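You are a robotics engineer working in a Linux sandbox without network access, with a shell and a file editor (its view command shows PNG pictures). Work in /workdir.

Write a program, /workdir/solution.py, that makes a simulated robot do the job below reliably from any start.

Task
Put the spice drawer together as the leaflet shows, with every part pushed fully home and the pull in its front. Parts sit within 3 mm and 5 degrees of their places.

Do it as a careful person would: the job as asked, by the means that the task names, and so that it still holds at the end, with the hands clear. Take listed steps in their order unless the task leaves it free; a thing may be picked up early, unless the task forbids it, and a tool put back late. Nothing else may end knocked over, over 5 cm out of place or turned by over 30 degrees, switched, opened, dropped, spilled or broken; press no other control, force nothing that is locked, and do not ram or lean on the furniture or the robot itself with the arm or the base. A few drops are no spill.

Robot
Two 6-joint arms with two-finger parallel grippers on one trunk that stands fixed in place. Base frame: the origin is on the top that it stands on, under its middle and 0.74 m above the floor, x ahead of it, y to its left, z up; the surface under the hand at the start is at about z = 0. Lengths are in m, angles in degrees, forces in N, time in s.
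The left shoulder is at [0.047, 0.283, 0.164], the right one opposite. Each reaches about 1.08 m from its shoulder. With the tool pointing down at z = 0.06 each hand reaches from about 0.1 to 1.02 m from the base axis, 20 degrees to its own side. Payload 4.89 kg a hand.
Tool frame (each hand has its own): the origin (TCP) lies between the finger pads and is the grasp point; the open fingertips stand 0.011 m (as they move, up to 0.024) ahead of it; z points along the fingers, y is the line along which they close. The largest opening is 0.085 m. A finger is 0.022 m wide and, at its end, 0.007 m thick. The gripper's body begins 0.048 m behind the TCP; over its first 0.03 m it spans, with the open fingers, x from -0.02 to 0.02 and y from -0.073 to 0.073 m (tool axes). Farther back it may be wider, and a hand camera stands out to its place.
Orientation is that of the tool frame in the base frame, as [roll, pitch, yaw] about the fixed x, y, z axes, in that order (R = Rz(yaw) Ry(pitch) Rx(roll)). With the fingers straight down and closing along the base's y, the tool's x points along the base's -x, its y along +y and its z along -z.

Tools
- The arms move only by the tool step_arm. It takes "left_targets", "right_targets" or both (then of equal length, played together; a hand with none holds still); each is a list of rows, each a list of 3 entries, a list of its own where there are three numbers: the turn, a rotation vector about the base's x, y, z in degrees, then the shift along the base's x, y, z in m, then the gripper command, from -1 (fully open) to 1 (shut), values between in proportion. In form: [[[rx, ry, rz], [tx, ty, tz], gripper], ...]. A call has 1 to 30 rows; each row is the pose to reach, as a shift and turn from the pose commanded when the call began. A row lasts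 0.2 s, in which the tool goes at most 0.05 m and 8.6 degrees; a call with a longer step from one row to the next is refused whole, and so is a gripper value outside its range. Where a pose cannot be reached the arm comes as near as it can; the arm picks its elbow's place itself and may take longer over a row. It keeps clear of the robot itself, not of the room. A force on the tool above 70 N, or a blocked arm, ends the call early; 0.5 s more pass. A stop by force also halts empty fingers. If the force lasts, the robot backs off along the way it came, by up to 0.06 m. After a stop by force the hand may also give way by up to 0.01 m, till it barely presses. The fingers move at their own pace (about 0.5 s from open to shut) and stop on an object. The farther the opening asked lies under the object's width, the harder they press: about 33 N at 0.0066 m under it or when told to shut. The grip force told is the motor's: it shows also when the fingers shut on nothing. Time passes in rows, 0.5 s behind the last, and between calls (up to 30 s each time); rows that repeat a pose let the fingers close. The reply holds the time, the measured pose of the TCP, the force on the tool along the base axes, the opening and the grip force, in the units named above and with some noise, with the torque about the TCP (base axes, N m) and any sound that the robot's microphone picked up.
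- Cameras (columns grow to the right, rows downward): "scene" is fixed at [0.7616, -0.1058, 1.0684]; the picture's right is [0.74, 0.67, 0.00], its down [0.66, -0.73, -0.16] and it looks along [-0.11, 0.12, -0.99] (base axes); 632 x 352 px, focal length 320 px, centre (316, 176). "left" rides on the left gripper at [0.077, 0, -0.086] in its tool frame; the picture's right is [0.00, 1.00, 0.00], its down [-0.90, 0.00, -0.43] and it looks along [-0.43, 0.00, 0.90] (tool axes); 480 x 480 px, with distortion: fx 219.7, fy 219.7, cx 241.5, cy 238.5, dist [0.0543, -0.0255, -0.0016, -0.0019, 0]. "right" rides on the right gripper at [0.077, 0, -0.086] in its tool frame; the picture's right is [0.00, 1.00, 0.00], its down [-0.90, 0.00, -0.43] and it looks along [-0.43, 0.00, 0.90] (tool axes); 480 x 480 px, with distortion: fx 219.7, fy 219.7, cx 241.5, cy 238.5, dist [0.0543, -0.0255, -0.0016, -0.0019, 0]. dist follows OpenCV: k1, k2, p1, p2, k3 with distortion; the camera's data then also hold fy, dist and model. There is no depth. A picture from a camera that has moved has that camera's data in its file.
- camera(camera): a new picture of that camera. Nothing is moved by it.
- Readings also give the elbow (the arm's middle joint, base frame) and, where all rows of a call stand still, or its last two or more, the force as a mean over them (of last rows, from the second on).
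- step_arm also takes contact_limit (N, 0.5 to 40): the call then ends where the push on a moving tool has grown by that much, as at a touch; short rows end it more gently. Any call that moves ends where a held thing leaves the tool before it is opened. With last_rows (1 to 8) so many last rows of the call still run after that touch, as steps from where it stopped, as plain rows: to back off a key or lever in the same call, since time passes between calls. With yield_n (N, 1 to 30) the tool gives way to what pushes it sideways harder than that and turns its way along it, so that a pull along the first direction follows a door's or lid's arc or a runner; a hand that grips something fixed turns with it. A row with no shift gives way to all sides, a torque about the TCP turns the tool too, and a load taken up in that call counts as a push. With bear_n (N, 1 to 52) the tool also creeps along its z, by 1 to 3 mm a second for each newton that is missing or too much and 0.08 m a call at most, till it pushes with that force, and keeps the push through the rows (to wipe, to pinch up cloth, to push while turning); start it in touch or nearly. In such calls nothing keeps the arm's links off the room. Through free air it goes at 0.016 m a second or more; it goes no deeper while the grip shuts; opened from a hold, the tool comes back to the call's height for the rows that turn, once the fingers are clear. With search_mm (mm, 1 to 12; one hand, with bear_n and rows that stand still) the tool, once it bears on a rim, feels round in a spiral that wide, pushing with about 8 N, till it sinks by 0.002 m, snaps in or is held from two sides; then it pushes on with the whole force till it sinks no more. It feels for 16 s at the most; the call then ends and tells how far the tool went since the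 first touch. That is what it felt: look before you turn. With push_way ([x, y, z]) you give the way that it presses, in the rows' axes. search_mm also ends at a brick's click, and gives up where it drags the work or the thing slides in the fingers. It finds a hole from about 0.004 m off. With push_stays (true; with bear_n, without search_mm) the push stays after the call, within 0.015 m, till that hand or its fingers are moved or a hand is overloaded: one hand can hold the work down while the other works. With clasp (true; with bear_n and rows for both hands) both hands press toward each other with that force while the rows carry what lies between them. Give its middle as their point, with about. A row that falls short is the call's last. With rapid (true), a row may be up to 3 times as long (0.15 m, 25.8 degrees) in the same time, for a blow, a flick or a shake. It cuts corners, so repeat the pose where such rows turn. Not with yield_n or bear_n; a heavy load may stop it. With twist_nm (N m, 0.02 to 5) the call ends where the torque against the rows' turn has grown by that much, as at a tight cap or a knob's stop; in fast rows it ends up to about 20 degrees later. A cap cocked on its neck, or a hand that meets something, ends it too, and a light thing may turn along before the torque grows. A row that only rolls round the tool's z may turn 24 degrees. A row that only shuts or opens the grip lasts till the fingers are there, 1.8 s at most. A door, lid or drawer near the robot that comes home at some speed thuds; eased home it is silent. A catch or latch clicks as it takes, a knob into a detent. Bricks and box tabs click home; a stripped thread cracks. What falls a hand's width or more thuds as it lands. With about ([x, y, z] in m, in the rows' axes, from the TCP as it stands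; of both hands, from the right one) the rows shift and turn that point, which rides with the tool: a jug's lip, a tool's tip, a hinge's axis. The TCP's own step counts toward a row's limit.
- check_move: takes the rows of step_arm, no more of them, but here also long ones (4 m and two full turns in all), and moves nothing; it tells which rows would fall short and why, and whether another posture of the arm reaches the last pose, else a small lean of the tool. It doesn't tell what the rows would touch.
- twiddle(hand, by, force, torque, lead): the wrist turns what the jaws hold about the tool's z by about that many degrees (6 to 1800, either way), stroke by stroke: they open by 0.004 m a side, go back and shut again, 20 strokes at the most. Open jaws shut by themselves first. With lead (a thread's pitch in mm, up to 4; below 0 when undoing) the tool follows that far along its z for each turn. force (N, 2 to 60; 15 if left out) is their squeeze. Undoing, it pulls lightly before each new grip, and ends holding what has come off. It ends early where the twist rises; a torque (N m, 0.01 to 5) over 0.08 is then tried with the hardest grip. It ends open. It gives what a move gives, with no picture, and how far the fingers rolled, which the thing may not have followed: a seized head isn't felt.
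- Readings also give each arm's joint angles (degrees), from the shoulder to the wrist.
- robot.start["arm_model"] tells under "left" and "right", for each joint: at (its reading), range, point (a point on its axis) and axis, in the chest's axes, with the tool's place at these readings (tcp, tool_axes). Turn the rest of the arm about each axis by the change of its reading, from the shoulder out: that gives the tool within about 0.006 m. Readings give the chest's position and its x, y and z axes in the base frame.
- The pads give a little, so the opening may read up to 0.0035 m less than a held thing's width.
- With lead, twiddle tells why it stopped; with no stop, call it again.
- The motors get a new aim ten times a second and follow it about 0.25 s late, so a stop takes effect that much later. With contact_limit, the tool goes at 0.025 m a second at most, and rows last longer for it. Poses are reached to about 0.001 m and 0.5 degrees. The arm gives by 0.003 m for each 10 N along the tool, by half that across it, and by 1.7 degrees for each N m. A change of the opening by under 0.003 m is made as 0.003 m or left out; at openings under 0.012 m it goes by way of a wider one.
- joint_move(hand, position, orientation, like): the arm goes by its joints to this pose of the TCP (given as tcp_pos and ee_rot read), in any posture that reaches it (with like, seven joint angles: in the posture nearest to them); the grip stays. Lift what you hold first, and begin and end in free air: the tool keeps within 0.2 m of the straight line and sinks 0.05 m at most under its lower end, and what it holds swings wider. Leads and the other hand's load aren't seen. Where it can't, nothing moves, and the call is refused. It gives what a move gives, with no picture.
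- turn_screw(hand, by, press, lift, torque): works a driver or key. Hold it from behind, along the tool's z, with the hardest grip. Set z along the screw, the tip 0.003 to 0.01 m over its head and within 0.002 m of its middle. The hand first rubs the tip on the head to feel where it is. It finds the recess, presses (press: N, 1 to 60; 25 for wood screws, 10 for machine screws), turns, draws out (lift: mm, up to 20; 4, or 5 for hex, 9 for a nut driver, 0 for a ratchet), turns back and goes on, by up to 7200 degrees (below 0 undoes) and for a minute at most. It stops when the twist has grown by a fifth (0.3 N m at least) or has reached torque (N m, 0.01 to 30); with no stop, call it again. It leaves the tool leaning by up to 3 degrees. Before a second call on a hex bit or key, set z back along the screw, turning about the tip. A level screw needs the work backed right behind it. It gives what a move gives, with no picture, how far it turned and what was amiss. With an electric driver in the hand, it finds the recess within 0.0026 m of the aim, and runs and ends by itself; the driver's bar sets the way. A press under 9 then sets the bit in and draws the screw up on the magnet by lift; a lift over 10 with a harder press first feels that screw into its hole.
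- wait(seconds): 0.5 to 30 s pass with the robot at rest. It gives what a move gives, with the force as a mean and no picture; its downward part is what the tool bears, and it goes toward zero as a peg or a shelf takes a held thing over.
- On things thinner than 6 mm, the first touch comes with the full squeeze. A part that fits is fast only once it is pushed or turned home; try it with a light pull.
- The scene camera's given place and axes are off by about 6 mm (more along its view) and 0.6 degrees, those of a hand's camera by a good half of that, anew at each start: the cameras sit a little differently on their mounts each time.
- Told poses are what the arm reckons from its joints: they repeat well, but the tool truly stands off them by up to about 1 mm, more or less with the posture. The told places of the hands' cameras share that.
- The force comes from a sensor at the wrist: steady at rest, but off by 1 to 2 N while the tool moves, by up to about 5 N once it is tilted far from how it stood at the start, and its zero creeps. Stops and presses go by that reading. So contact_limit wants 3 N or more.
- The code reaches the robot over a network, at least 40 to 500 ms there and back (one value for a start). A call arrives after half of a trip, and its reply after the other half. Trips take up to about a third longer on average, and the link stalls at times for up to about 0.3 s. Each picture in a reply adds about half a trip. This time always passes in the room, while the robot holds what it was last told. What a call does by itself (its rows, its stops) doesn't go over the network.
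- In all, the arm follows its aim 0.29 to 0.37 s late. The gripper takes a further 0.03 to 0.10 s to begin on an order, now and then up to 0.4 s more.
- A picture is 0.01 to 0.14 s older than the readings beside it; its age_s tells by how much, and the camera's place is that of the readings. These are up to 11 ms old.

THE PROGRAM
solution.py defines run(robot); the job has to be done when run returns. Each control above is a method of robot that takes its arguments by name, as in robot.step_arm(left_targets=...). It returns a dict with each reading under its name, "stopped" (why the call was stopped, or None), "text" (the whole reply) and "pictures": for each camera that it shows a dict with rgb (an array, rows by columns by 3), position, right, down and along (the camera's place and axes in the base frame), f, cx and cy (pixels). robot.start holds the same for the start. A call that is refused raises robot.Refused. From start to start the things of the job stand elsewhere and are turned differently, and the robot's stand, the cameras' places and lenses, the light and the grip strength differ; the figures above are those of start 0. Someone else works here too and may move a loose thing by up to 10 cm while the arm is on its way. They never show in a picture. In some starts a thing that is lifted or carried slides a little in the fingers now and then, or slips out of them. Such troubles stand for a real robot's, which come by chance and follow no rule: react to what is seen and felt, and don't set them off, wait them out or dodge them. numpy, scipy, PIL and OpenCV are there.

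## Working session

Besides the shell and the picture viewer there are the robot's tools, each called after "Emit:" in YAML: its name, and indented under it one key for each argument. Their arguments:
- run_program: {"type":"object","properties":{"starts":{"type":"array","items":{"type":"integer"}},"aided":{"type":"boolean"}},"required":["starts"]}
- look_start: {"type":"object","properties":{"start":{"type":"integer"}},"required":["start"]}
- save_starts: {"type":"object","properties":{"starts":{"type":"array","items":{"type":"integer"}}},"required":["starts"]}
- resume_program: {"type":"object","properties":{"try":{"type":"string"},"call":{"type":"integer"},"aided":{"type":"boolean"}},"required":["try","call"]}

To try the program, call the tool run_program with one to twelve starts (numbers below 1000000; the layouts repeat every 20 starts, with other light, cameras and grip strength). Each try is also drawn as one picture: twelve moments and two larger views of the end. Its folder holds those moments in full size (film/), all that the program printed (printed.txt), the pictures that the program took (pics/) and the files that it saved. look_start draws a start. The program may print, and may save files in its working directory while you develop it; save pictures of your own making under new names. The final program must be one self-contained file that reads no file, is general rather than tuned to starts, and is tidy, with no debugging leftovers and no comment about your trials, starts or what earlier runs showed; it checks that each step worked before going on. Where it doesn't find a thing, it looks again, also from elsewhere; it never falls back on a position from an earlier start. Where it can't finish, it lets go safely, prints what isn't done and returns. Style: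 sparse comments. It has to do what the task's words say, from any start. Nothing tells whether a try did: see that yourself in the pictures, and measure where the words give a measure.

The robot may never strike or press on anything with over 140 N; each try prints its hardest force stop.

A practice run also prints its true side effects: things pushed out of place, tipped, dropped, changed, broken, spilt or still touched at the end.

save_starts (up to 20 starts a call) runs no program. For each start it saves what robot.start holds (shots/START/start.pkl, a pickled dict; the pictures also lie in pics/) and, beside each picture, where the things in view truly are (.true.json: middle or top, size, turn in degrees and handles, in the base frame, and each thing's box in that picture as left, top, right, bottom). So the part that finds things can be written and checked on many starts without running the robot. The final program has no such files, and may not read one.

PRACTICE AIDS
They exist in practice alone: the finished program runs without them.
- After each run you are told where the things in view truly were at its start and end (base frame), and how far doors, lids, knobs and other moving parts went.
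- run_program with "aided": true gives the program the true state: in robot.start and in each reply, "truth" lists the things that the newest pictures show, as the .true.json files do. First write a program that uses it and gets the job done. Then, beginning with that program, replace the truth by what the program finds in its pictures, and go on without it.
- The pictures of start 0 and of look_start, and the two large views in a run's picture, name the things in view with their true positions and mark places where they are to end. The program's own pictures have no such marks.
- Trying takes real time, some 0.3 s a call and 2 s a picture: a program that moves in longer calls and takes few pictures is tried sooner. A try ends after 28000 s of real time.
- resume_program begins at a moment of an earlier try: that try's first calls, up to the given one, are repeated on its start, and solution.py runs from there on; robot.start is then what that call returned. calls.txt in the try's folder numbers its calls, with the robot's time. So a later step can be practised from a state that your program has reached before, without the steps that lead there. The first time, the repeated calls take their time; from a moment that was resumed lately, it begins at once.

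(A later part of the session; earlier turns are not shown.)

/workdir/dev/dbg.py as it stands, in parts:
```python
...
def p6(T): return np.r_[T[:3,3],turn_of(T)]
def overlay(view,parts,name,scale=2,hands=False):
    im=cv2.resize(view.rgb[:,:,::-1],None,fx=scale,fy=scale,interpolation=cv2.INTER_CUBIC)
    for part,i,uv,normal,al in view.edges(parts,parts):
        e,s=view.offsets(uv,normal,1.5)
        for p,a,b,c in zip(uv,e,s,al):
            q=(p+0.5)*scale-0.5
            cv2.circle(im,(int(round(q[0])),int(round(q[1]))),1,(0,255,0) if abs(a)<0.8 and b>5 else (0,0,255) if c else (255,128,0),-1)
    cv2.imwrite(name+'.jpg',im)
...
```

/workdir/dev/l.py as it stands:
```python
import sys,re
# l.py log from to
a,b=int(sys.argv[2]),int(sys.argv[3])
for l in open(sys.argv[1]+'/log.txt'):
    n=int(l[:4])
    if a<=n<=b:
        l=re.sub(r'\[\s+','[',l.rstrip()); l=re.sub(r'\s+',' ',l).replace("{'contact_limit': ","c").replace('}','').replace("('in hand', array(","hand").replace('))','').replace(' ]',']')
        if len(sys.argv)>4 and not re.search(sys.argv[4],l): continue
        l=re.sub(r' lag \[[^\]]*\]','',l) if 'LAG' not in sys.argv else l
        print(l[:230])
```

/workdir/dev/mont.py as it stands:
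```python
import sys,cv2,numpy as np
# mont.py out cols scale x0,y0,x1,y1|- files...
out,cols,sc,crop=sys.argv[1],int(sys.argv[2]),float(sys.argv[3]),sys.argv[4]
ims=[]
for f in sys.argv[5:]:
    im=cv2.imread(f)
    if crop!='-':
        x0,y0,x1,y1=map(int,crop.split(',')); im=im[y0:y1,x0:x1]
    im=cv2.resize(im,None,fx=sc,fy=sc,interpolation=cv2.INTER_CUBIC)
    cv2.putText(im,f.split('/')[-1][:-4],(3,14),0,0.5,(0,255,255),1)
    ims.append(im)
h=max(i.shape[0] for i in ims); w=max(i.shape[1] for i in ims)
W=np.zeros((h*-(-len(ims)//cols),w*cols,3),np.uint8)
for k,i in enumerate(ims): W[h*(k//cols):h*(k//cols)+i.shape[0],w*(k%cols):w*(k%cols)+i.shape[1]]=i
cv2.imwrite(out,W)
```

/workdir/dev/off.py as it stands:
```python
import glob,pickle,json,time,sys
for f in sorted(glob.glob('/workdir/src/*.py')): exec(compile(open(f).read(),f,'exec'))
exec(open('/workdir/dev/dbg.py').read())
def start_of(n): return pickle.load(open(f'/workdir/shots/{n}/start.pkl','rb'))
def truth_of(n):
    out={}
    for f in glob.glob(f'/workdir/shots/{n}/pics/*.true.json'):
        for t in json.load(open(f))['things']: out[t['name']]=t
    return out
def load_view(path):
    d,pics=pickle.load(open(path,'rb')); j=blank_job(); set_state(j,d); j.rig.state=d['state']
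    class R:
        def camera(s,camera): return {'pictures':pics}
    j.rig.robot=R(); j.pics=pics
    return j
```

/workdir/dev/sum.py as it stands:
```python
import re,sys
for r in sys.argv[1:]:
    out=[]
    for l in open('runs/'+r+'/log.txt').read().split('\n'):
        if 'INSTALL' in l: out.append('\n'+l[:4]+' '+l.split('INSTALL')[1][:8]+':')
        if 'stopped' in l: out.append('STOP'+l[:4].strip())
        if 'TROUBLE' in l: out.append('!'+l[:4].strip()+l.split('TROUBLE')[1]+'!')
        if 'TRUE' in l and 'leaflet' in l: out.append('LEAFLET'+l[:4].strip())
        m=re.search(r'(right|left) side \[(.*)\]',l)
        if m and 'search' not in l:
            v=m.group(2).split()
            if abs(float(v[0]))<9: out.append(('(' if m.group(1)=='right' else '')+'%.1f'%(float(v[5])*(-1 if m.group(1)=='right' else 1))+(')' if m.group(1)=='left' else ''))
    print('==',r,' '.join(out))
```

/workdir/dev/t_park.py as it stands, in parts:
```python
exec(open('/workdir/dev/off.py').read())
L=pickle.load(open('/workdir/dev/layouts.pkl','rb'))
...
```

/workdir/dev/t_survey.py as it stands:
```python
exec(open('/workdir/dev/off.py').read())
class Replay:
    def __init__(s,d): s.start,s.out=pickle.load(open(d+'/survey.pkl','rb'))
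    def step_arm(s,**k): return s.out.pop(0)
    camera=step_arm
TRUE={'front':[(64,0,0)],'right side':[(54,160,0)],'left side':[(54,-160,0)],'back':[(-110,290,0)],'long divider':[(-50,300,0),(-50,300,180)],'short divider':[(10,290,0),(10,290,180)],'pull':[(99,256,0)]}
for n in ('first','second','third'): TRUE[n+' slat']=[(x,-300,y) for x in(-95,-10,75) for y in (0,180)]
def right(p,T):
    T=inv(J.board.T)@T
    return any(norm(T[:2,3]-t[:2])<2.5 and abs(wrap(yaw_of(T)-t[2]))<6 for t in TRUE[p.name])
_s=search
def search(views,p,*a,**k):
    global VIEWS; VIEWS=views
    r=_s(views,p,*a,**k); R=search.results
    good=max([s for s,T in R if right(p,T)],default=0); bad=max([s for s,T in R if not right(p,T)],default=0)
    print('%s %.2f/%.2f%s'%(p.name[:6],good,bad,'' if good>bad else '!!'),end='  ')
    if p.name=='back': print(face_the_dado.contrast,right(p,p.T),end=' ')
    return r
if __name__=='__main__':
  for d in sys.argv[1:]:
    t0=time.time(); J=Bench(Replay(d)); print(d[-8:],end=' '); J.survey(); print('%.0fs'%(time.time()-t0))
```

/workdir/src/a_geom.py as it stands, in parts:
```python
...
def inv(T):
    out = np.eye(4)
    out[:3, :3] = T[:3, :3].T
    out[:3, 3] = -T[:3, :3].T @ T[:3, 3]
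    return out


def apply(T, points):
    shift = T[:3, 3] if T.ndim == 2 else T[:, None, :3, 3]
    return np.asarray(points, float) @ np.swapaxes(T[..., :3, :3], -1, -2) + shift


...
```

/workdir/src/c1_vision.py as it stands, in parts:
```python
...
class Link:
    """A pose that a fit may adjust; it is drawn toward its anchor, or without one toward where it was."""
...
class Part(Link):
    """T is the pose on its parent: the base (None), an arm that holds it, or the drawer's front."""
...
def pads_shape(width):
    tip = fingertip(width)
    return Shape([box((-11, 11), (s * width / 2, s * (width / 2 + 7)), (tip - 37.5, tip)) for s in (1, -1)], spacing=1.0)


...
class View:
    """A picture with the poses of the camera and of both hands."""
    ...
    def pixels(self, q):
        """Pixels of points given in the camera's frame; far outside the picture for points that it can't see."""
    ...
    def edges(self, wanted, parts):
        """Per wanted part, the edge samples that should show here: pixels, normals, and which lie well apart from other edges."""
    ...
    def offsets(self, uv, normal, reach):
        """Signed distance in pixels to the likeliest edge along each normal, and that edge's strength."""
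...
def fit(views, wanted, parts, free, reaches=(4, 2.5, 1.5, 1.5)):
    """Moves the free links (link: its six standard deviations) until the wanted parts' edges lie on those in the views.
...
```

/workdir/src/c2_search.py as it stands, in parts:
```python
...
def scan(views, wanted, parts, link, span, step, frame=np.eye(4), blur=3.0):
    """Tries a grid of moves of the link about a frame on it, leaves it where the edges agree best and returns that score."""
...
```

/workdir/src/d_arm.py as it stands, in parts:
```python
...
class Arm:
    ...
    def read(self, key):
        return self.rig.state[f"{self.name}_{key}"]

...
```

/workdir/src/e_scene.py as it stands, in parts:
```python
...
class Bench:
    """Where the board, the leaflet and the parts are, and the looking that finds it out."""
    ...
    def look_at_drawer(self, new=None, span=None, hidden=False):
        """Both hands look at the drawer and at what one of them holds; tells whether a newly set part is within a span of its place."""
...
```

```bash
cd /workdir && grep -c NEAR runs/035_start*/log.txt; python3 dev/sum.py 035_start84 | cut -c1-400 | head -12; python3 dev/l.py runs/035_start84 150 250 | grep -v "^ *[0-9]* [0-9]* \(first\|second\) slat" | cut -c1-200 | head -150
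```

```text
runs/035_start72/log.txt:12
runs/035_start79/log.txt:40
runs/035_start81/log.txt:2
runs/035_start84/log.txt:0
== 035_start84 LEAFLET20 
  23  right s: (0.4 
  44  left si: (0.4 (0.5 0.2) 
  65  first s: (0.8 -0.2) (0.8 -0.4) (1.4 -0.8) (0.9 -0.2) 
  94  second : (0.7 -0.2) (0.8 -0.7) (0.9 0.0) STOP117 (0.8 0.1) (0.8 -0.0) 
 128  third s: (1.0 -0.5) (0.8 -0.4) (0.9 0.0) STOP156 (0.9 -0.1) 
 159  back 0: (0.8 -0.2) (0.7 -0.2) 
 182  long di: (0.7 -0.1) (0.7 -0.1) 
 203  short d: (0.7 0.1) STOP216 (0.7 0.1) STOP227 STOP234 STOP238 STOP242 (0.5 2.3) STOP249 STOP253 STOP257 STOP261 STOP265 STOP269 STOP273 STOP277 STOP281 (0.6 2.4) STOP288 STOP292 STOP296 STOP300 STOP304 STOP308 STOP312 STOP316 STOP320 STOP324 STOP328 STOP332 STOP336 (0.3 2.8) !341 the short divider does not go in! 
 341  short d: STOP349 (0.3 2.8) (0.2 2.8) (2.5 0.3) (2.1 0.6) (0.4 2.0) (0.5 2.0) (2.4 0.4) (2.1 0.6) (0.4 2.0) (0.5 2.0) (2.7 0.1) (2.3 0.5) (0.4 0.8) !444 the sides do not stand square! 
 444  short d: (0.5 2.3) (0.3 2.5) (2.8 0.3) (2.3 0.6) (0.6 -0.1) (0.6 2.3) STOP504 (0.5 2.3) STOP512 STOP516 STOP520 STOP524 STOP528 (0.6 2.2) STOP535 STOP539 STOP543 STOP547 STOP551 STOP555 STOP559 STOP563 STOP567 (0.6 2.4) STOP574 STOP578 STOP582 STOP586 STOP590 STOP594 STOP598 STOP602 STOP606 STOP610 STOP614 STOP618 STOP622 (0.1 2.9) !627 the short divider does not go in! 
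 627  short d: STOP635 (0.1 2.8) (0.1 2.9) (2.3 0.4) (1.9 0.7) (0.5 2.2) (0.5 2.3) (2.1 0.3) (1.6 0.8) (0.7 2.1) (0.8 2.1) (2.2 0.4) (1.6 0.9) (0.8 1.9) !730 the sides do not stand square! 
 151 369 look 29 front 0.87/180 | right side 0.86/156 | left side 0.78/276 | first slat 0.91/37 | second slat 0.88/94 | third slat 0.76/97
 151 369 front [66.44 -0.67 9.25 -0.01 0.02 1.35]
 151 369 right side [0.09 0.11 0.01 0.05 0.08 -0.9]
 151 369 left side [-0.23 0.82 -0.04 0.02 -0.07 0.03]
 151 369 third slat hand[-0.23, 1.29, 0.11, -0.3 , -0.18, 0.08]
 152 372 r 1 at [456.7 -57.7 33.] F [-1.1 0.1 0.3] M [0.01 -0.18 -0.01] w 58.4
 153 373 r 4 at [415. -60.2 56.1] F [-0.9 -0.5 -0.2] M [0.09 -0.14 0.] w 58.4
 154 375 r 1 at [415. -60.2 56.] F [-0.5 -0.7 -0.1] M [0.12 -0.1 0.] w 0.0
 155 375 TRUE cedar bottom slat [473. -57. 17.] yaw -89.0 tilt 0
 155 378 r 10 c10 at [439.6 -59.2 37.1] F [-2.5 -0.9 3.6] M [0.1 -0.17 0.02] w 0.0
 156 378 TRUE cedar bottom slat [490. -57. 17.] yaw -89.0 tilt 0
 156 380 r 8 c10 at [455.6 -59.1 36.5] F [-2.1 -0.2 1.4] M [-0.02 -0.29 -0.02] w 0.0 stopped in row 8 (right hand): the force on the tool changed by as much as was asked; the commanded pose now lies o
 157 383 r 7 at [443.8 -59.4 104.1] F [-1.1 -0.9 -0.5] M [0.16 -0.15 0.] w 0.0
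 159 383 look 30 front 0.70/331 | right side 0.89/274 | left side 0.85/404 | first slat 0.94/38 | second slat 0.85/90 | third slat 0.63/93
 159 383 front [67.51 -0.46 9.23 0.05 -0.1 1.42]
 159 383 right side [0.76 0.17 -0.04 0.12 -0.01 -0.88]
 159 383 left side [0.4 0.53 0.05 -0.02 0.11 -0.14]
 159 383 third slat [-0.27 1. 0.06 -0. 0.02 0.13]
 159 383 SAVED s159
 159 383 INSTALL back 0
 159 383 CHOOSE back left [0. 0. 40. 127.28 127.28 -0.] 10 False strain 0
 160 386 r 2 at [437.7 -59.1 150.5] F [-0.8 -0.7 0.1] M [0.1 -0.11 0.] w 0.0
 162 391 r 16 at [469.9 -469.8 500.1] F [-0.4 -0.5 0.5] M [0.06 -0.07 -0.01] w 0.0
 163 392 l 3 at [640.4 -32.8 149.6] F [0.4 0. 0.1] M [-0.01 0.05 0.] w 0.0
 165 398 l 15 at [439.9 236.6 103.8] F [0.4 -0.4 0.8] M [0.02 0.01 0.] w 34.0
 166 398 look 31 back 0.99/184
 166 398 back [-110.82 288.17 8.99 -0.02 0.12 -0.16]
 167 399 l 1 at [438.6 234.2 94.] F [0.4 0.2 0.5] M [-0.03 0.04 0.01] w 34.0
 168 402 l 10 c6 at [438.7 233.8 48.9] F [0.2 -0.6 0.5] M [0.07 0. 0.02] w 34.0
 169 403 l 1 at [438.7 233.8 49.1] F [-0.1 -0.6 1.2] M [0.03 -0.02 0.01] w 10.1
 170 403 TRUE ash drawer back [440. 235. 51.] yaw 90.0 tilt 0
 170 405 l 2 at [438.6 234. 64.9] F [0.1 -0.2 -0.6] M [0.02 -0.01 0.] w 10.1 part [-11.19 293.23 15.6 0.03 0.22 -1.67]
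 171 405 TRUE ash drawer back [458. -55. 119.] yaw 91.0 tilt 0
 171 408 l 12 at [456.7 -56.4 133.2] F [-0.2 -0.1 0.3] M [-0.03 -0.06 0.02] w 10.1 part [0.51 2.41 84.24 -0.27 0.22 -0.17]
 172 412 r 17 at [575.1 -155.9 119.1] F [-2. -1.5 -0.5] M [0.2 -0.32 -0.14] w 0.0
 174 412 look 32 front 0.92/434 | right side 0.90/644 | left side 0.91/454 | first slat 0.66/42 | second slat 0.31/42 | third slat 0.61/72 | back 0.74/214
 174 412 front [69.04 0.14 9.21 -0.01 0.06 1.4]
 174 412 right side [-0.57 0.04 0.02 0.2 -0.06 -0.85]
 174 412 left side [-0.95 0.09 0.04 0.05 -0.08 -0.16]
 174 412 third slat [-0.56 1. -0.05 -0.04 -0. 0.15]
 174 412 back hand[0.45, 0.91, -0.31, 0.1 , -0.04, -0.16]
 175 412 TRUE ash drawer back [459. -57. 89.] yaw 91.0 tilt 0
 175 417 l 10 c5 at [457.7 -58. 103.2] F [0.1 -0.2 -0.1] M [0. -0.01 0.02] w 10.1 part [-0.97 1.24 53.79 -0.21 -0.46 -0.16]
 176 419 l 5 c5 at [457.7 -58.1 97.9] F [0.2 -0.3 0.3] M [0.06 0. 0.02] w 10.1 part [-0.97 1.21 48.49 -0.11 -0.46 -0.16]
 177 419 TRUE ash drawer back [459. -57. 37.] yaw 91.0 tilt 0
 177 422 l 11 c12 at [457.9 -58.1 50.6] F [0.5 -0.7 0.6] M [0.07 0.02 0.03] w 10.1 part [-0.8 1.17 1.19 -0.21 -0.46 -0.16]
 178 424 l 5 at [457.9 -58. 49.3] F [0.1 0.1 1.7] M [0.04 -0.01 0.01] w 10.1 part [-0.8 1.41 -0.11 -0.01 -0.46 -0.16]
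 179 426 l 1 at [457.9 -58. 49.2] F [0.3 -0.3 1.2] M [0.05 0.01 0.02] w 19.9
 180 427 l 5 at [457.7 -57.9 108.7] F [-0.3 -0.2 0.] M [0.01 -0.08 0.] w 19.9
 182 427 look 33 front 0.92/384 | right side 0.88/564 | left side 0.94/442 | first slat 0.98/72 | second slat 0.47/21 | third slat 0.69/59 | back 0.98/177
 182 427 front [68.72 0.09 9.3 -0.02 0.04 1.36]
 182 427 right side [-0.48 -0.1 0.06 0.13 0.03 -0.74]
 182 427 left side [-1.05 0.19 0.05 0.06 -0.08 -0.17]
 182 427 third slat [-0.77 1. -0.06 -0.02 0.01 0.36]
 182 427 back [-0.39 1.4 0.07 -0. 0.16 -0.34]
 182 427 SAVED s182
 182 427 INSTALL long divider 0
 182 427 CHOOSE long divider left [0. -0. 32. 127.28 127.28 -0.] 6 False strain 0
 183 433 r 14 at [470.3 -469.6 499.7] F [-0.3 -0.3 0.2] M [0.09 -0.04 -0.02] w 0.0
 184 437 l 15 at [499.7 246.9 95.8] F [-0.1 -0.9 0.9] M [0.11 -0.01 0.] w 30.0
 185 437 look 34 long divider 0.98/187
 185 437 long divider [-50.71 298.57 8.95 -0.03 0.03 0.08]
 186 439 l 1 at [498.5 243.9 86.] F [0.3 -0.4 1.2] M [0.04 0.04 0.02] w 30.0
 187 442 l 10 c6 at [499. 243.4 41.2] F [0.2 -0.4 1.2] M [0.04 0.03 0.01] w 30.0
 188 443 l 1 at [499. 243.4 41.4] F [0.3 -0.4 1.4] M [0.03 0.03 0.01] w 6.1
 189 443 TRUE long cherry divider [500. 245. 43.] yaw 90.0 tilt 0
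 189 444 l 2 at [498.8 243.6 57.1] F [-0.2 -0.4 -0.2] M [0.03 -0.07 0.] w 6.1 part [301.41 30.56 4.35 0.06 0.08 -91.28]
 190 444 TRUE long cherry divider [536. -55. 118.] yaw -179.0 tilt 0
 190 449 l 16 at [537. -54.9 131.9] F [-0.5 -0.1 0.9] M [-0.01 -0.1 0.01] w 6.1 part [2.01 0.81 78.89 -0.23 -0.19 -0.58]
 191 453 r 18 at [614.3 -132.8 124.] F [-1.5 -1.5 -1.4] M [0.3 -0.25 -0.1] w 0.0
 193 453 look 35 front 0.88/284 | right side 0.81/477 | left side 0.91/506 | first slat 0.84/46 | second slat 0.71/1 | third slat 0.84/82 | back 0.94/140 | long divider 0.89/267
 193 453 front [68.75 0.51 9.06 -0.09 0.11 1.33]
 193 453 right side [-0.43 0.04 -0.07 -0.1 -0.09 -0.71]
 193 453 left side [-0.88 0.12 0.03 0.09 -0.09 -0.08]
 193 453 third slat [-0.87 1. -0.09 0. -0.01 -0.25]
 193 453 back [-0.16 0.89 -0.06 0.15 -0. -0.22]
 193 453 long divider hand[0.99, 1.02, -0.48, -0.47, 0.12, 0.01]
 194 453 TRUE long cherry divider [537. -56. 87.] yaw -179.0 tilt 0
 194 458 l 10 c5 at [537.7 -56. 101.2] F [-0.3 -0.3 0.6] M [0.02 -0.07 -0.01] w 6.1 part [0.58 0.79 49.34 -0.29 -0.21 -0.13]
 195 458 TRUE long cherry divider [537. -56. 80.] yaw -179.0 tilt 0
 195 460 l 5 c5 at [537.7 -56.2 94.8] F [-0.5 -0.3 0.8] M [0.01 -0.08 0.] w 6.1 part [0.39 0.81 42.94 -0.29 -0.21 -0.13]
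 196 462 l 5 c5 at [537.9 -56. 93.5] F [-0.2 -0.6 0.3] M [0.06 -0.06 0.01] w 6.1 part [0.58 0.6 41.64 -0.29 -0.21 -0.13]
 197 464 l 5 c5 at [537.9 -56. 88.9] F [-0.3 -0.4 0.6] M [0.06 -0.06 0.] w 6.1 part [0.59 0.61 37.04 -0.29 -0.21 -0.13]
 198 464 TRUE long cherry divider [537. -56. 40.] yaw -179.0 tilt 0
 198 466 l 8 c12 at [537.8 -56.2 54.] F [-0.1 -0.2 0.5] M [0.01 -0.02 0.] w 6.1 part [0.42 0.77 2.14 -0.29 -0.21 -0.13]
 199 468 l 6 at [538. -56.4 52.6] F [-0.4 -0.3 3.2] M [0.1 0.07 0.] w 6.1 part [0.22 0.69 0.74 -0.09 -0.21 -0.13]
 200 470 l 1 at [538. -56.4 52.3] F [-0.3 -0.4 0.4] M [0.04 -0.07 0.] w 16.0
 201 472 l 5 at [537.7 -56.2 111.7] F [-0.2 -0.1 -0.1] M [0. -0.04 0.01] w 16.0
 203 472 look 36 front 0.85/342 | right side 0.82/448 | left side 0.88/487 | first slat 0.29/27 | second slat 0.71/1 | third slat 0.83/63 | back 0.97/140 | long divider 0.92/398
 203 472 front [68.72 0.63 9.14 -0.05 0.12 1.34]
 203 472 right side [-0.66 -0.01 -0.03 0.03 -0.06 -0.67]
 203 472 left side [-0.92 0.1 0.04 0.06 -0.1 -0.08]
 203 472 third slat [-1.13 1. -0.11 -0.01 -0.01 -0.17]
 203 472 back [-0.24 0.18 -0.12 0.06 0.02 -0.16]
 203 472 long divider [0.04 -0.38 0.09 -0.11 -0.44 -0.03]
 203 472 SAVED s203
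 203 472 INSTALL short divider 0
 203 472 CHOOSE short divider left [-0. 22. 32. 127.28 127.28 -0.] 6 False strain 0
 204 478 r 15 at [469.8 -470.4 500.] F [-0.8 0.2 -0.3] M [-0.03 -0.12 -0.03] w 0.0
 205 482 l 18 at [560.3 259.1 96.] F [0.3 -0.5 0.8] M [0.06 0.04 0.02] w 30.0
 206 482 look 37 short divider 0.88/155
 206 482 short divider [9.61 288.12 8.89 -0.12 0.02 -0.09]
 207 484 l 1 at [558.6 256.3 85.4] F [0.4 0.2 0.3] M [-0.06 0.07 0.02] w 30.0
 208 487 l 10 c6 at [559.2 256. 40.9] F [-0.1 -0.4 0.5] M [0.02 -0.03 0.] w 30.0
 209 488 l 1 at [559.1 256. 40.9] F [0.1 -0.3 1.] M [0.04 0. 0.] w 6.1
 210 488 TRUE short cherry divider [560. 235. 43.] yaw 90.0 tilt 0
 210 490 l 2 at [558.6 256.3 56.7] F [-0.1 -0.2 0.6] M [0.03 -0.03 -0.01] w 6.1 part [29.09 289.09 4.7 -0.07 0.01 -1.43]
 211 490 TRUE short cherry divider [535. -54. 112.] yaw 92.0 tilt 0
 211 493 l 12 at [533.7 -32.7 125.3] F [-0.5 -0.1 0.1] M [0.02 -0.07 0.01] w 6.1 part [-1.94 0.69 72.94 -0.07 0. -0.03]
 212 497 r 18 at [655.4 -153. 119.1] F [-1.5 -1.5 -0.6] M [0.25 -0.25 -0.12] w 0.0
 214 497 look 38 front 0.88/426 | right side 0.92/471 | left side 0.93/147 | first slat 0.79/35 | second slat 0.90/14 | third slat 0.65/40 | back 0.87/108 | long divider 0.90/348 | short divider 0.76/
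 214 497 front [68.74 0.07 9.16 -0.02 0.11 1.24]
 214 497 right side [-0.43 -0.12 -0.05 0.12 -0.05 -0.73]
 214 497 left side [-0.66 0.23 -0.03 0.05 -0.06 0.07]
 214 497 third slat [-0.88 0.97 -0.09 -0.02 0. -0.16]
 214 497 back [-0.42 0.17 -0.11 -0.02 -0.01 -0.11]
 214 497 long divider [-0.26 -0.27 0.06 -0.09 0.01 -0.1]
 214 497 short divider hand[2.36, 0.72, -0.51, 0.22, 0.18, -0.07]
 215 497 TRUE short cherry divider [537. -58. 81.] yaw 91.0 tilt 1
 215 502 l 10 c5 at [535.7 -36.9 94.9] F [-0.3 0. 0.8] M [0.02 -0.05 0.02] w 6.1 part [-0.5 0.36 42.92 -0.54 -0.53 -0.07]
 216 504 l 5 c5 at [535.9 -37.2 91.5] F [-0.1 -0.4 1.4] M [0.04 -0.03 0.01] w 6.1 part [-0.3 0.01 39.56 -0.64 -0.53 -0.07] stopped in row 4 (left hand): the force on the tool changed by as much as was
 217 505 l 2 at [535.8 -36.9 94.2] F [-0.1 -1. 0.7] M [0.11 -0.02 0.] w 6.1 part [-0.4 0.36 42.22 -0.54 -0.53 -0.07]
 219 508 l 3 at [535.8 -37.1 99.9] F [-0.3 -0.3 0.1] M [0.04 -0.05 -0.01] w 6.1 part [-0.41 0.16 47.92 -0.54 -0.53 -0.07]
 221 508 look 39 front 0.90/425 | right side 0.91/435 | left side 0.94/153 | first slat 0.91/27 | second slat 0.58/3 | third slat 0.60/23 | back 0.88/107 | long divider 0.93/307 | short divider 0.72/2
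 221 508 front [68.44 0.01 9.16 -0.02 0.12 1.25]
 221 508 right side [-0.53 -0.21 -0.05 0.03 -0.06 -0.73]
 221 508 left side [-0.61 0.25 -0.03 0.06 -0.05 0.09]
 221 508 third slat [-0.86 0.97 -0.09 -0.02 -0.01 -0.02]
 221 508 back [-0.55 0.09 -0.12 0.02 -0.01 -0.14]
 221 508 long divider [-0.33 -0.4 0.06 -0.1 0.09 -0.07]
 221 508 short divider hand[1.4 , 0.8 , 0.81, 0.08, 2.83, 0.01]
 222 512 l 5 c5 at [536. -35.8 95.8] F [-0.4 -0.1 1.] M [0.01 -0.07 0.] w 6.1 part [-0.08 0.45 42.32 -0.12 -0.16 -0.14]
 223 514 l 5 c5 at [536.4 -36. 92.5] F [-0.4 0.5 4.] M [-0.22 0.03 -0.04] w 6.1 part [0.28 -0.04 39.2 -0.62 -0.16 -0.24]
 224 515 l 2 at [536.2 -36.1 95.8] F [-0.5 -0.1 0.3] M [-0.01 -0.09 0.01] w 6.1 part [-0.1 0.03 42.39 -0.31 0.14 -0.26]
 225 517 l 5 c5 at [535.6 -35.5 95.8] F [-0.4 0. 0.6] M [-0.01 -0.08 0.02] w 6.1 part [-0.69 0.64 42.39 -0.31 0.14 -0.26]
 226 519 l 5 c5 at [535.8 -34.8 91.4] F [-0.2 0.9 1.4] M [-0.05 -0.03 0.] w 6.1 part [-0.29 1.11 38.14 -0.72 -0.16 -0.24]
 227 520 l 7 c5 at [536. -35.1 90.9] F [-0.2 -0.3 0.3] M [0.02 0.02 0.01] w 6.1 part [-0.08 1.04 37.49 -0.32 -0.26 -0.34] stopped in row 2 (left hand): the force on the tool changed by as much as was 
 228 521 l 2 at [536. -35.3 93.7] F [-0.1 -0.7 0.1] M [0.07 -0.03 0.01] w 6.1 part [0.27 1.12 40.12 0.18 -0.86 -0.31]
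 230 522 TRUE short cherry divider [538. -58. 59.] yaw 91.0 tilt 1
 230 525 l 8 c5 at [536.4 -35.9 73.1] F [0. -0.4 0.2] M [0.02 -0.03 0.03] w 6.1 part [0.44 0.36 19.62 -0.12 -0.46 -0.33]
 231 527 l 5 c5 at [536.4 -35.8 70.1] F [-0.7 0.3 5.2] M [-0.03 0.01 0.] w 6.1 part [0.5 0.41 16.66 -0.22 -0.56 -0.32]
 232 528 l 2 at [536.4 -36. 73.2] F [-0.1 -0.7 0.2] M [0.1 -0.03 0.01] w 6.1 part [0.44 0.26 19.72 -0.12 -0.46 -0.33]
 233 530 l 5 c5 at [535.6 -36.5 72.6] F [-0.4 -0.2 0.] M [0.11 -0.07 0.01] w 6.1 part [-0.37 -0.56 19.34 -0.72 -0.46 -0.32]
 234 532 l 5 c5 at [536.3 -36.9 70.] F [0.1 0.2 1.3] M [-0.04 -0.02 0.01] w 6.1 part [0.32 -1.03 16.78 -0.82 -0.46 -0.32] stopped in row 4 (left hand): the force on the tool changed by as much as was 
 235 533 l 2 at [535.9 -36.8 72.9] F [0.2 0.3 0.6] M [-0.02 0.01 -0.01] w 6.1 part [-0.08 -0.93 19.68 -0.82 -0.46 -0.32]
 237 536 l 5 c5 at [536.9 -36.5 72.9] F [-0.8 -0.5 -0.1] M [0.03 -0.07 -0.01] w 6.1 part [0.75 -0.02 19.27 0.28 -0.16 -0.34]
 238 537 l 5 c5 at [537.1 -36.7 70.3] F [0.1 0.1 1.2] M [-0.04 0.02 -0.01] w 6.1 part [0.95 -0.22 16.67 0.28 -0.16 -0.34] stopped in row 3 (left hand): the force on the tool changed by as much as was 
 239 539 l 2 at [537. -36.6 73.] F [0. -0.1 0.1] M [0.02 -0.02 -0.01] w 6.1 part [0.85 -0.12 19.37 0.28 -0.16 -0.34]
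 241 542 l 5 c5 at [536.4 -37.4 72.9] F [0. -0.1 -0.1] M [0.02 -0.06 0.03] w 6.1 part [-0.14 -0.85 19.23 0.39 0.54 -0.27]
 242 543 l 5 c5 at [536.4 -37.3 70.4] F [0.1 -0.8 1.5] M [0.08 -0.02 0.] w 6.1 part [-0.14 -0.8 16.77 0.29 0.54 -0.27] stopped in row 4 (left hand): the force on the tool changed by as much as was ask
```

```bash
cd /workdir && R=runs/035_start84; python3 dev/mont.py v/m.jpg 2 1.3 200,200,760,620 $R/v038_left.jpg $R/v039_left.jpg; python3 dev/mont.py v/m2.jpg 3 1.0 400,0,960,500 $R/v038_right.jpg $R/v039_right.jpg $R/v040_right.jpg; grep " board " $R/log.txt | cut -c1-260; python3 dev/l.py $R 243 247 | cut -c1-200
```

```text
  23    61 board [549.99 -53.3   -0.12   0.06  -0.09  -0.01] leaflet [203.04  28.04   0.     0.     0.     2.6 ] [array([-0.76,  3.37, -1.12, -0.19,  0.09, -0.06]), array([-1.39, -0.64,  8.05, -0.05, -0.02, -0.21])]
 243 545 l 2 at [536.2 -37.2 72.8] F [0. 0. 0.9] M [-0.01 -0.02 0.01] w 6.1 part [-0.34 -0.7 19.17 0.29 0.54 -0.27]
 245 547 l 3 at [536.3 -37.3 78.6] F [-0.2 0. -0.5] M [-0.02 -0.03 -0.01] w 6.1 part [-0.28 -0.81 24.97 0.29 0.54 -0.37]
 247 547 look 40 front 0.87/438 | right side 0.87/435 | left side 0.94/169 | first slat 0.88/20 | second slat 0.67/4 | third slat 0.23/17 | back 0.89/96 | long divider 0.89/219 | short divider 0.85/18
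 247 547 front [68.91 -0.5 9.19 -0.04 0.07 0.99]
 247 547 right side [0.11 -0. -0.05 0.03 -0.02 -0.5]
 247 547 left side [-0.23 0.09 0.01 -0.06 -0.02 2.29]
 247 547 first slat [-1.01 -0.04 -0.02 -0.01 0.02 0.54]
 247 547 second slat [0.31 -0.19 -0.03 -0.01 0.02 -0.26]
 247 547 third slat [-0.81 -0.68 -0.05 -0. 0.02 -0.02]
 247 547 back [-0.46 -0.69 -0.08 -0.03 0. -0.27]
 247 547 long divider [-0.56 -0.2 0.07 -0.1 0.04 0.11]
 247 547 short divider hand[1.7 , 0.81, 0.97, -0.12, 2.62, 0.1]
```

View /workdir/v/m.jpg

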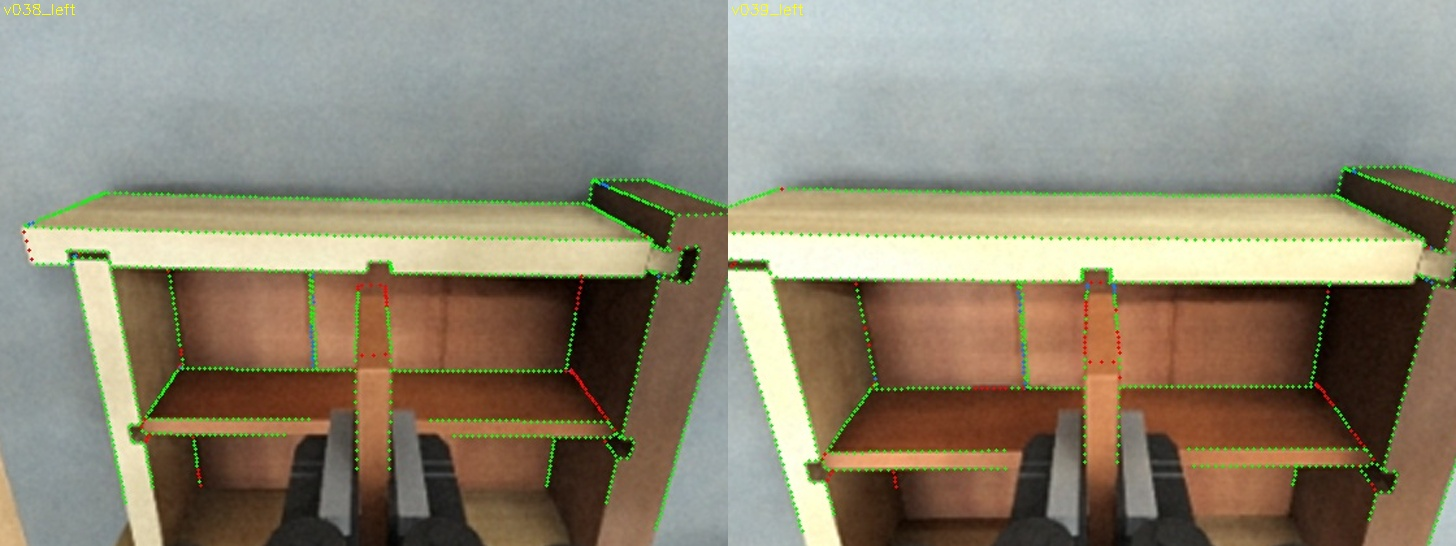

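View /workdir/v/m2.jpg

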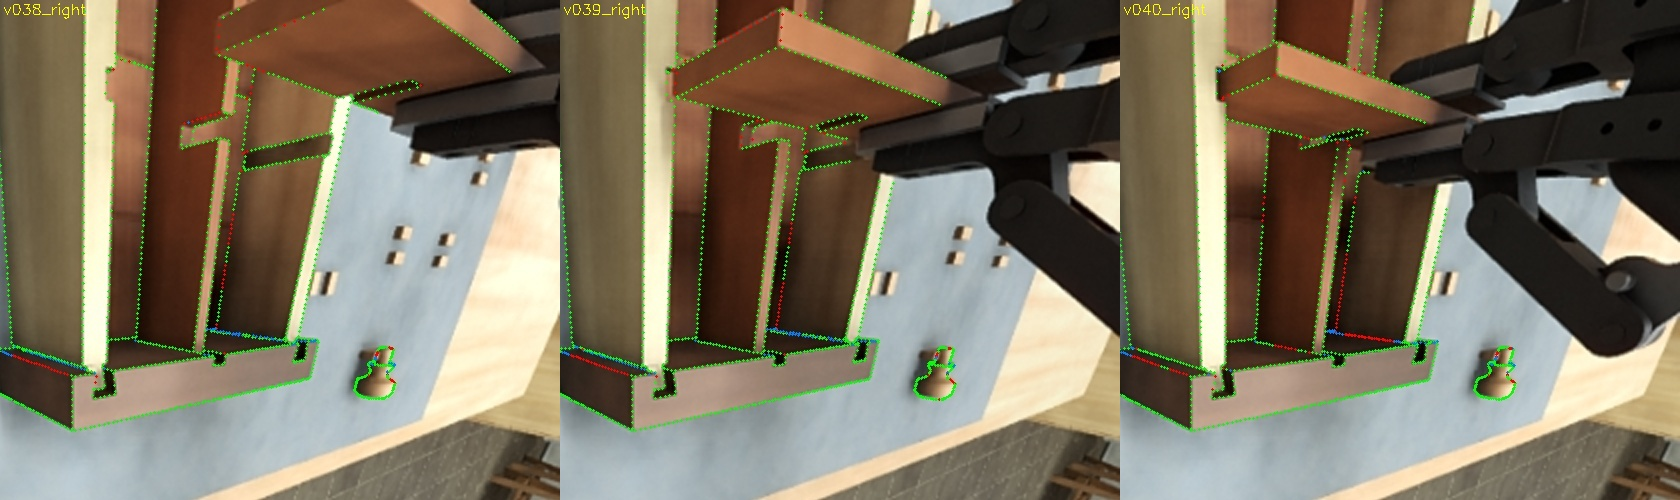

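```bash
cd /workdir && cat > dev/t_h2.py <<'E'
exec(open('/workdir/dev/off.py').read())
j=load_view('runs/'+sys.argv[1]+'.pkl')
_t=trial
def trial(views,part,*a,**k):
    b=part.T; r=_t(views,part,*a,**k)
    if part.grasp is not None: print('  trial',p6(b@part.grasp),'->',p6(part.T@part.grasp),'%.2f'%r)
    return r
_r=Bench.refine
def refine(j,views,wanted,*a):
    met=_r(j,views,wanted,*a); j.met,j.vs=met,views
    print('refine',[p6(inv(v.tools[v.arm].anchor)@v.tools[v.arm].T) for v in views]); return met
Bench.refine=refine
j.look_at_drawer()
for a in j.arms:
    if a.held:
        print('hand',p6(a.held.T@a.held.grasp))
        for v in j.vs:
            for part,i,uv,n,al in v.edges([a.held],j.known):
                e,s=v.offsets(uv,n,4); ax=np.abs(part.shape.ways[i]).argmax(1)
                pts=part.shape.points[i]
                keys={}
                for p,x,ee,ss in zip(pts,ax,e,s): keys.setdefault((int(x),)+tuple(np.round(np.delete(p,x),1).tolist()),[]).append((ee,ss))
                for k,q in keys.items(): print('   ',v.arm.name,k,len(q),np.median(q,0))
E
python3 dev/t_h2.py 035_start84/v038
```

```text
refine [array([ 1.18, -0.29,  0.75,  0.02,  0.02, -0.01]), array([-0.29, -0.97, -0.89,  0.02,  0.01, -0.02])]
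  trial [ 0.14  0.75  0.01  0.01 -0.14  0.21] -> [ 0.25  0.77  0.05  0.17 -0.12 -0.01] 0.57
  trial [ 1.06  0.95 -1.1   0.01  0.46  0.21] -> [ 2.62  0.83 -0.56  0.28  0.24 -0.1 ] 0.69
refine [array([ 1.3 , -0.36,  0.59, -0.01,  0.03, -0.01]), array([-0.35, -0.92, -0.98,  0.02,  0.03, -0.  ])]
hand [ 2.36  0.72 -0.51  0.22  0.18 -0.07]
    left (1, -2.9, 35.7) 24 [-0.28 34.42]
    left (1, 2.9, 35.7) 19 [ 0.03 29.19]
    left (0, 54.6, 0.0) 3 [-4.25 10.92]
    left (2, -2.9, 54.6) 18 [ 0.04 17.25]
    left (2, 2.9, 54.6) 18 [0.2  7.62]
    left (0, 54.6, 35.7) 3 [4. 0.]
    right (1, 2.9, 0.0) 34 [-0.03 20.46]
    right (0, -54.6, 0.0) 3 [-1.62  6.6 ]
    right (2, 2.9, -54.6) 13 [0.69 8.6 ]
    right (2, -2.9, -54.6) 3 [ 1.51 23.06]
    right (1, -2.9, 35.7) 12 [-0.22 45.7 ]
    right (2, 2.9, -3.4) 9 [-0.09 24.11]
    right (1, 2.9, 35.7) 24 [-0.44 29.88]
    right (0, 3.4, 0.0) 1 [-0.62 86.85]
    right (2, 2.9, 3.4) 9 [ 0.34 23.8 ]
    right (1, 2.9, 18.0) 3 [ 0.48 19.77]
```

```bash
cd /workdir && cat > dev/t_pads2.py <<'E'
exec(open('/workdir/dev/off.py').read())
ims=[]
for f in sys.argv[1:]:
    j=load_view('runs/'+f+'.pkl')
    for a in j.arms:
        if a.name not in j.pics: continue
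        pads=Part('pads',pads_shape(a.width)); pads.parent=a
        v=View(j.pics[a.name],a,{a:Link(a.pose)},{})
        overlay(v,[pads],'v/p',4); im=cv2.imread('v/p.jpg'); uv=v.pixels(apply(inv(a.mount.T),(0,0,0))); u,w=(uv*4).astype(int)
        ims.append(im[w-150:w+200,u-230:u+230])
        M=a.mount.T; scan([v],[pads],[pads],a.mount,(6,6,6,0,0,0),(1.5,1),blur=3)
        print(f,a.name,'w %.1f'%a.width,p6(inv(a.told_mount)@M),'rescan',p6(inv(M)@a.mount.T))
while len(ims)%3: ims.append(ims[0]*0)
cv2.imwrite('v/m.jpg',np.vstack([np.hstack(ims[k:k+3]) for k in range(0,len(ims),3)]))
E
python3 dev/t_pads2.py 035_start84/v038 035_start84/v037 035_start84/v035 035_start84/v001
```

```text
035_start84/v038 left w 6.1 [-0.76  3.37 -1.12 -0.19  0.09 -0.06] rescan [-0.84 -3.24 -6.84  0.    0.    0.  ]
035_start84/v038 right w 0.0 [-1.39 -0.64  8.05 -0.05 -0.02 -0.21] rescan [ 4.5  -1.74 -6.84  0.    0.    0.  ]
035_start84/v037 left w 30.0 [-0.76  3.37 -1.12 -0.19  0.09 -0.06] rescan [-0.84 -0.9  -0.36  0.    0.    0.  ]
035_start84/v035 left w 6.1 [-0.76  3.37 -1.12 -0.19  0.09 -0.06] rescan [-1.14 -2.76 -6.6   0.    0.    0.  ]
035_start84/v035 right w 0.0 [-1.39 -0.64  8.05 -0.05 -0.02 -0.21] rescan [ 4.5  -1.74 -6.84  0.    0.    0.  ]
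035_start84/v001 left w 85.3 [-1.32  3.   -1.32  0.    0.    0.  ] rescan [-0.24  0.24  0.24  0.    0.    0.  ]
```

View /workdir/v/m.jpg

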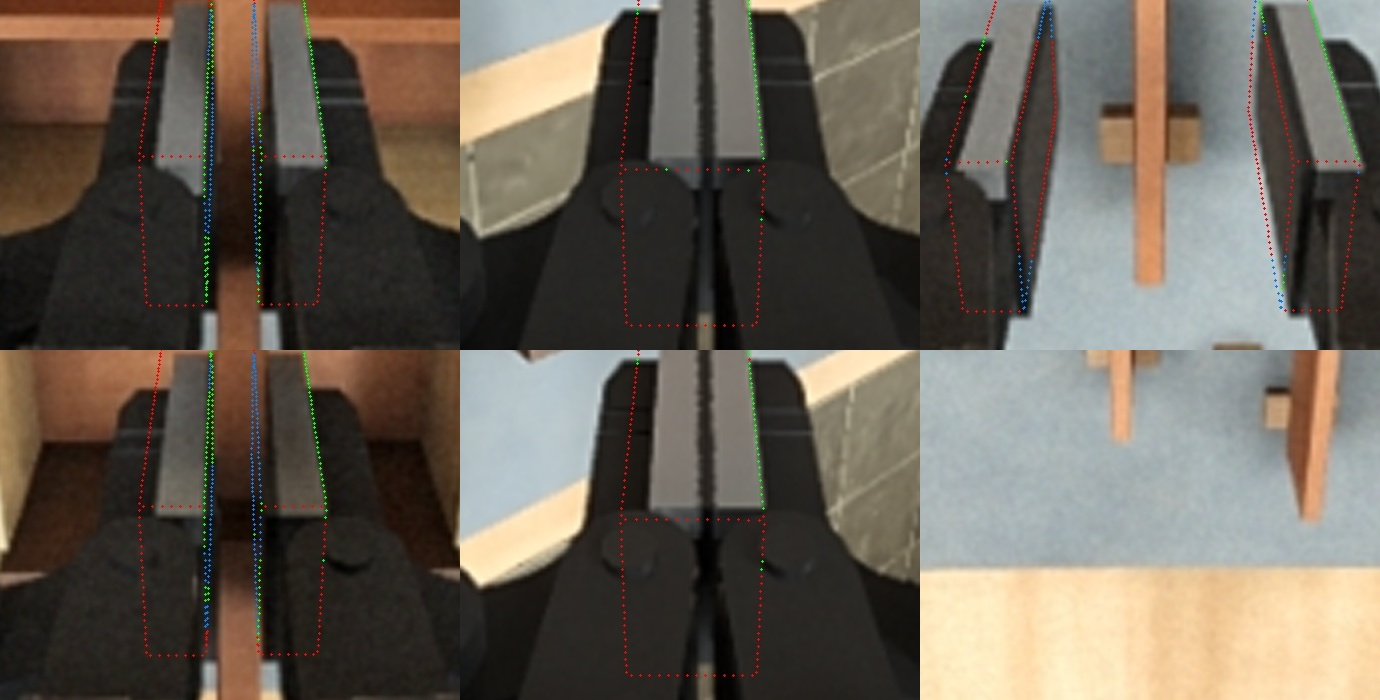

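```bash
cd /workdir && cat dev/t_cal2.py | head -40; cat > dev/t_pads3.py <<'E'
exec(open('/workdir/dev/off.py').read())
rows=[]; edges={}; ims=[]
for r in sorted(glob.glob('runs/03[2-5]_start*')):
    fs=sorted(glob.glob(r+'/v0*.pkl'))
    if len(fs)<12 or r.startswith('runs/034'): continue
    final=load_view(fs[10])
    for f in (fs[0],fs[5]):
        j=load_view(f)
        for a,b in zip(j.arms,final.arms):
            if a.name not in j.pics: continue
            pads=Part('pads',pads_shape(a.width)); pads.parent=a
            v=View(j.pics[a.name],a,{a:Link(a.pose)},{})
            first=a.mount.T; M=a.mount.T=b.mount.T
            met=fit([v],[pads],[pads],{a.mount:(3,3,3,.001,.001,.001)},(4,3,2,1.5,1.5))
            d=p6(a.mount.T@inv(M))[:3]; rows.append(d); print(r[5:],a.name[0],'w%.1f'%a.width,'pads-board',d,'first',apply(first@inv(a.mount.T),(0,0,0)),'%.2f'%met[pads][0])
            for part,i,uv,n,al in v.edges([pads],[pads]):
                e,s=v.offsets(uv,n,2); ax=np.abs(part.shape.ways[i]).argmax(1); keys={}
                for p,x,ee,ss in zip(part.shape.points[i],ax,e,s): keys.setdefault((int(x),)+tuple(np.round(np.delete(p,x)).astype(int).tolist()),[]).append((ee,ss))
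                for k,q in keys.items(): edges.setdefault(k,[]).append((len(q),*np.median(q,0)))
            if len(ims)<2: overlay(v,[pads],'v/p',5); ims.append(cv2.imread('v/p.jpg')[1250:1750,500:1900])
rows=np.array(rows); print(rows.mean(0),rows.std(0))
for k,q in sorted(edges.items()): print(k,len(q),np.median(q,0),np.std(np.array(q)[:,1]).round(2))
cv2.imwrite('v/m.jpg',np.vstack(ims))
E
python3 dev/t_pads3.py
```

```text
__name__='x'
exec(open('/workdir/dev/t_survey.py').read())
rng=np.random.default_rng(0)
for d in sys.argv[1:]:
    st,rig,first,vs=load(d)
    O=candidates(first,[],BOARD,np.eye(4),np.array([250,-350]),np.array([850,350]),8.0,1)[0]
    if O[0,0]<0: O=O@at(yaw=180)
    ref=None
    for trial in range(6):
        t0=time.time()
        for k,a in enumerate(rig.arms): a.mount.T=a.told_mount if ref is None else ref[k]@pose(rng.normal(0,4.5,3),rng.normal(0,.4,3))
        start=[a.mount.T for a in rig.arms]
        for v in vs: v.t0=getattr(v,'t0',v.tools[v.arm].T); v.tools[v.arm].T=v.t0
        board=Part('board',BOARD); board.T=O
        sc=[]
        for a,v in zip(rig.arms,first[1:]):
            pads=Part('pads',pads_shape(a.width)); pads.parent=a; v.hands={}
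            sc.append(scan([v],[pads],[pads],a.mount,(12,12,12,0,0,0),(3,1),blur=4))
            if trial==0: overlay(v,[pads],'v/p'+a.name,3)
        mid=[a.mount.T for a in rig.arms]
        scan(vs,[board],[board],board,(12,12,0,0,0,2),(3,1),blur=4)
        free={board:(5,5,.3,.05,.05,1)}; free.update({a.mount:(2,2,2,.5,.5,.5) for a in rig.arms}); free.update({v.tools[v.arm]:STEADY for v in vs})
        r=fit(vs,[board],[board],free,(6,5,4,2.5,1.5,1.5))
        if ref is None:
            ref=[a.mount.T for a in rig.arms]; print(d,'%.2f'%r[board][0],[p6(inv(a.told_mount)@a.mount.T) for a in rig.arms],'pads',np.array(sc),[p6(inv(m)@a.mount.T)[:3] for m,a in zip(mid,rig.arms)],'%.1f'%(time.time()-t0))
        else: print('   %.2f'%r[board][0],['%.1f->%.1f'%(distance(R,S),distance(R,a.mount.T)) for R,S,a in zip(ref,start,rig.arms)],end='')
    print()
032_start46 l w85.1 pads-board [ 0.69 -0.37 -0.62] first [-0.01 -0.21 -0.35] 0.44
032_start46 r w85.1 pads-board [-0.29 -0.09  0.23] first [ 0.89 -0.29 -1.31] 0.37
032_start47 l w85.3 pads-board [ 0.3  -0.51 -0.28] first [ 0.12 -0.21 -0.05] 0.45
032_start47 r w85.3 pads-board [ 0.06 -0.38  0.18] first [ 1.17 -0.61 -2.07] 0.27
032_start48 l w85.2 pads-board [ 0.32 -0.39 -0.23] first [-0.1  -0.17  0.14] 0.46
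032_start48 r w85.2 pads-board [0.01 0.1  0.17] first [ 0.98 -0.73 -1.53] 0.36
032_start49 l w85.1 pads-board [-0.39  0.07  0.05] first [ 1.04 -0.56 -0.51] 0.25
032_start49 r w85.1 pads-board [ 0.04 -0.27  0.46] first [ 0.97 -0.77 -0.33] 0.31
032_start50 l w85.2 pads-board [ 0.02  0.11 -0.64] first [ 0.66  0.11 -0.35] 0.56
032_start50 r w85.2 pads-board [-0.04 -0.18  0.23] first [ 0.81  0.92 -0.86] 0.26
032_start51 l w85.3 pads-board [-0.21 -0.15 -0.72] first [-0.27  0.16 -0.58] 0.51
032_start51 r w85.3 pads-board [-0.92 -0.32 -0.4 ] first [ 0.21 -0.14 -0.56] 0.54
032_start52 l w85.1 pads-board [-0.69  0.21 -0.03] first [-1.05  0.23  0.24] 0.49
032_start52 r w85.1 pads-board [-0.12  0.08  0.25] first [-2.03  0.9  -1.28] 0.36
032_start53 l w85.3 pads-board [-0.05  0.05 -0.42] first [-0.14 -0.12 -0.28] 0.48
032_start53 r w85.3 pads-board [-0.4   0.58 -0.31] first [-0.29  0.05 -0.82] 0.35
032_start54 l w85.1 pads-board [-0.14 -0.65 -0.46] first [ 0.04 -0.37  0.08] 0.44
032_start54 r w85.1 pads-board [-0.6  -0.26 -0.03] first [ 1.3  -0.68 -1.12] 0.33
032_start59 l w85.2 pads-board [-0.62 -0.66  0.15] first [-0.59 -0.6   0.24] 0.23
032_start59 r w85.2 pads-board [-0.78 -0.53 -0.13] first [ 0.82 -0.99 -1.02] 0.26
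033_start61 l w85.2 pads-board [ 0.43 -0.1  -1.09] first [ 0.33  0.05 -0.33] 0.48
033_start61 r w85.2 pads-board [-0.13 -0.13  0.33] first [ 1.66  0.68 -1.64] 0.32
033_start64 l w85.2 pads-board [ 0.2  -0.12 -0.11] first [-0.39 -0.42 -0.56] 0.37
033_start64 r w85.2 pads-board [ 0.92  0.17 -0.36] first [0.12 0.11 0.22] 0.45
033_start66 l w85.1 pads-board [-0.04 -0.62 -0.44] first [-0.41 -0.38 -0.09] 0.47
033_start66 r w85.1 pads-board [-0.63 -0.7   0.04] first [ 0.43 -1.11 -0.76] 0.36
033_start70 l w85.3 pads-board [-0.09 -0.12 -0.57] first [-0.44 -0.17 -0.53] 0.64
033_start70 r w85.3 pads-board [-0.68  0.38 -0.41] first [ 0.    0.19 -0.75] 0.43
033_start72 l w85.3 pads-board [-0.06  0.19 -0.02] first [-0.34  0.26 -0.03] 0.53
033_start72 r w85.3 pads-board [ 0.4   0.26 -0.48] first [-0.53  0.69 -0.4 ] 0.36
033_start74 l w85.1 pads-board [ 0.03  0.26 -0.34] first [-0.7  -0.26 -0.11] 0.57
033_start74 r w85.1 pads-board [ 0.81  0.24 -0.38] first [ 0.83  0.03 -0.54] 0.51
033_start79 l w85.1 pads-board [-0.37 -0.4  -0.23] first [ 0.04 -0.21  0.3 ] 0.59
033_start79 r w85.1 pads-board [-0.6   0.01  0.17] first [-0.14  0.   -0.1 ] 0.61
035_start72 l w85.3 pads-board [ 0.05  0.22 -0.11] first [-0.33  0.26 -0.03] 0.54
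035_start72 r w85.3 pads-board [ 0.07  0.08 -0.23] first [-0.15  0.89 -0.65] 0.34
035_start79 l w85.1 pads-board [-0.33 -0.35 -0.02] first [ 0.07 -0.21  0.3 ] 0.58
035_start79 r w85.1 pads-board [-0.55 -0.    0.19] first [-0.14 -0.   -0.  ] 0.59
035_start81 l w85.1 pads-board [-0.32 -0.17 -0.52] first [-0.18 -0.06 -0.77] 0.54
035_start81 r w85.1 pads-board [ 0.9  -0.16 -0.52] first [-2.   -0.76 -0.28] 0.32
035_start84 l w85.3 pads-board [-0.23  0.    0.1 ] first [ 0.95 -0.76  0.12] 0.20
035_start84 r w85.3 pads-board [-0.5   0.26  0.43] first [-0.08 -1.48 -1.62] 0.17
[-0.11 -0.1  -0.17] [0.44 0.3  0.34]
(0, -50, -28) 42 [22.  2.  0.] 1.2
(0, -43, -28) 42 [22.   -0.1   9.14] 0.68
(0, -43, 10) 42 [22.    0.15 50.92] 0.99
(0, 43, -28) 42 [22.    0.05  8.03] 0.73
(0, 43, 10) 42 [22.   -0.19 56.56] 0.93
(0, 50, -28) 42 [22.  2.  0.] 0.53
(1, -11, -28) 42 [14.    0.3  15.99] 0.53
(1, 11, -28) 42 [14.    0.16 23.85] 0.55
(1, 11, 10) 42 [14.  2.  0.] 0.61
(2, -11, -43) 42 [38.    0.13 48.04] 0.9
(2, -11, 43) 42 [38.   -0.65 58.28] 0.78
(2, 11, -50) 42 [38.    0.99 25.94] 0.75
(2, 11, -43) 42 [38.    0.18  5.3 ] 0.63
(2, 11, 43) 42 [38.  2.  0.] 1.3
(2, 11, 50) 42 [38.   -0.07 31.36] 0.85
```

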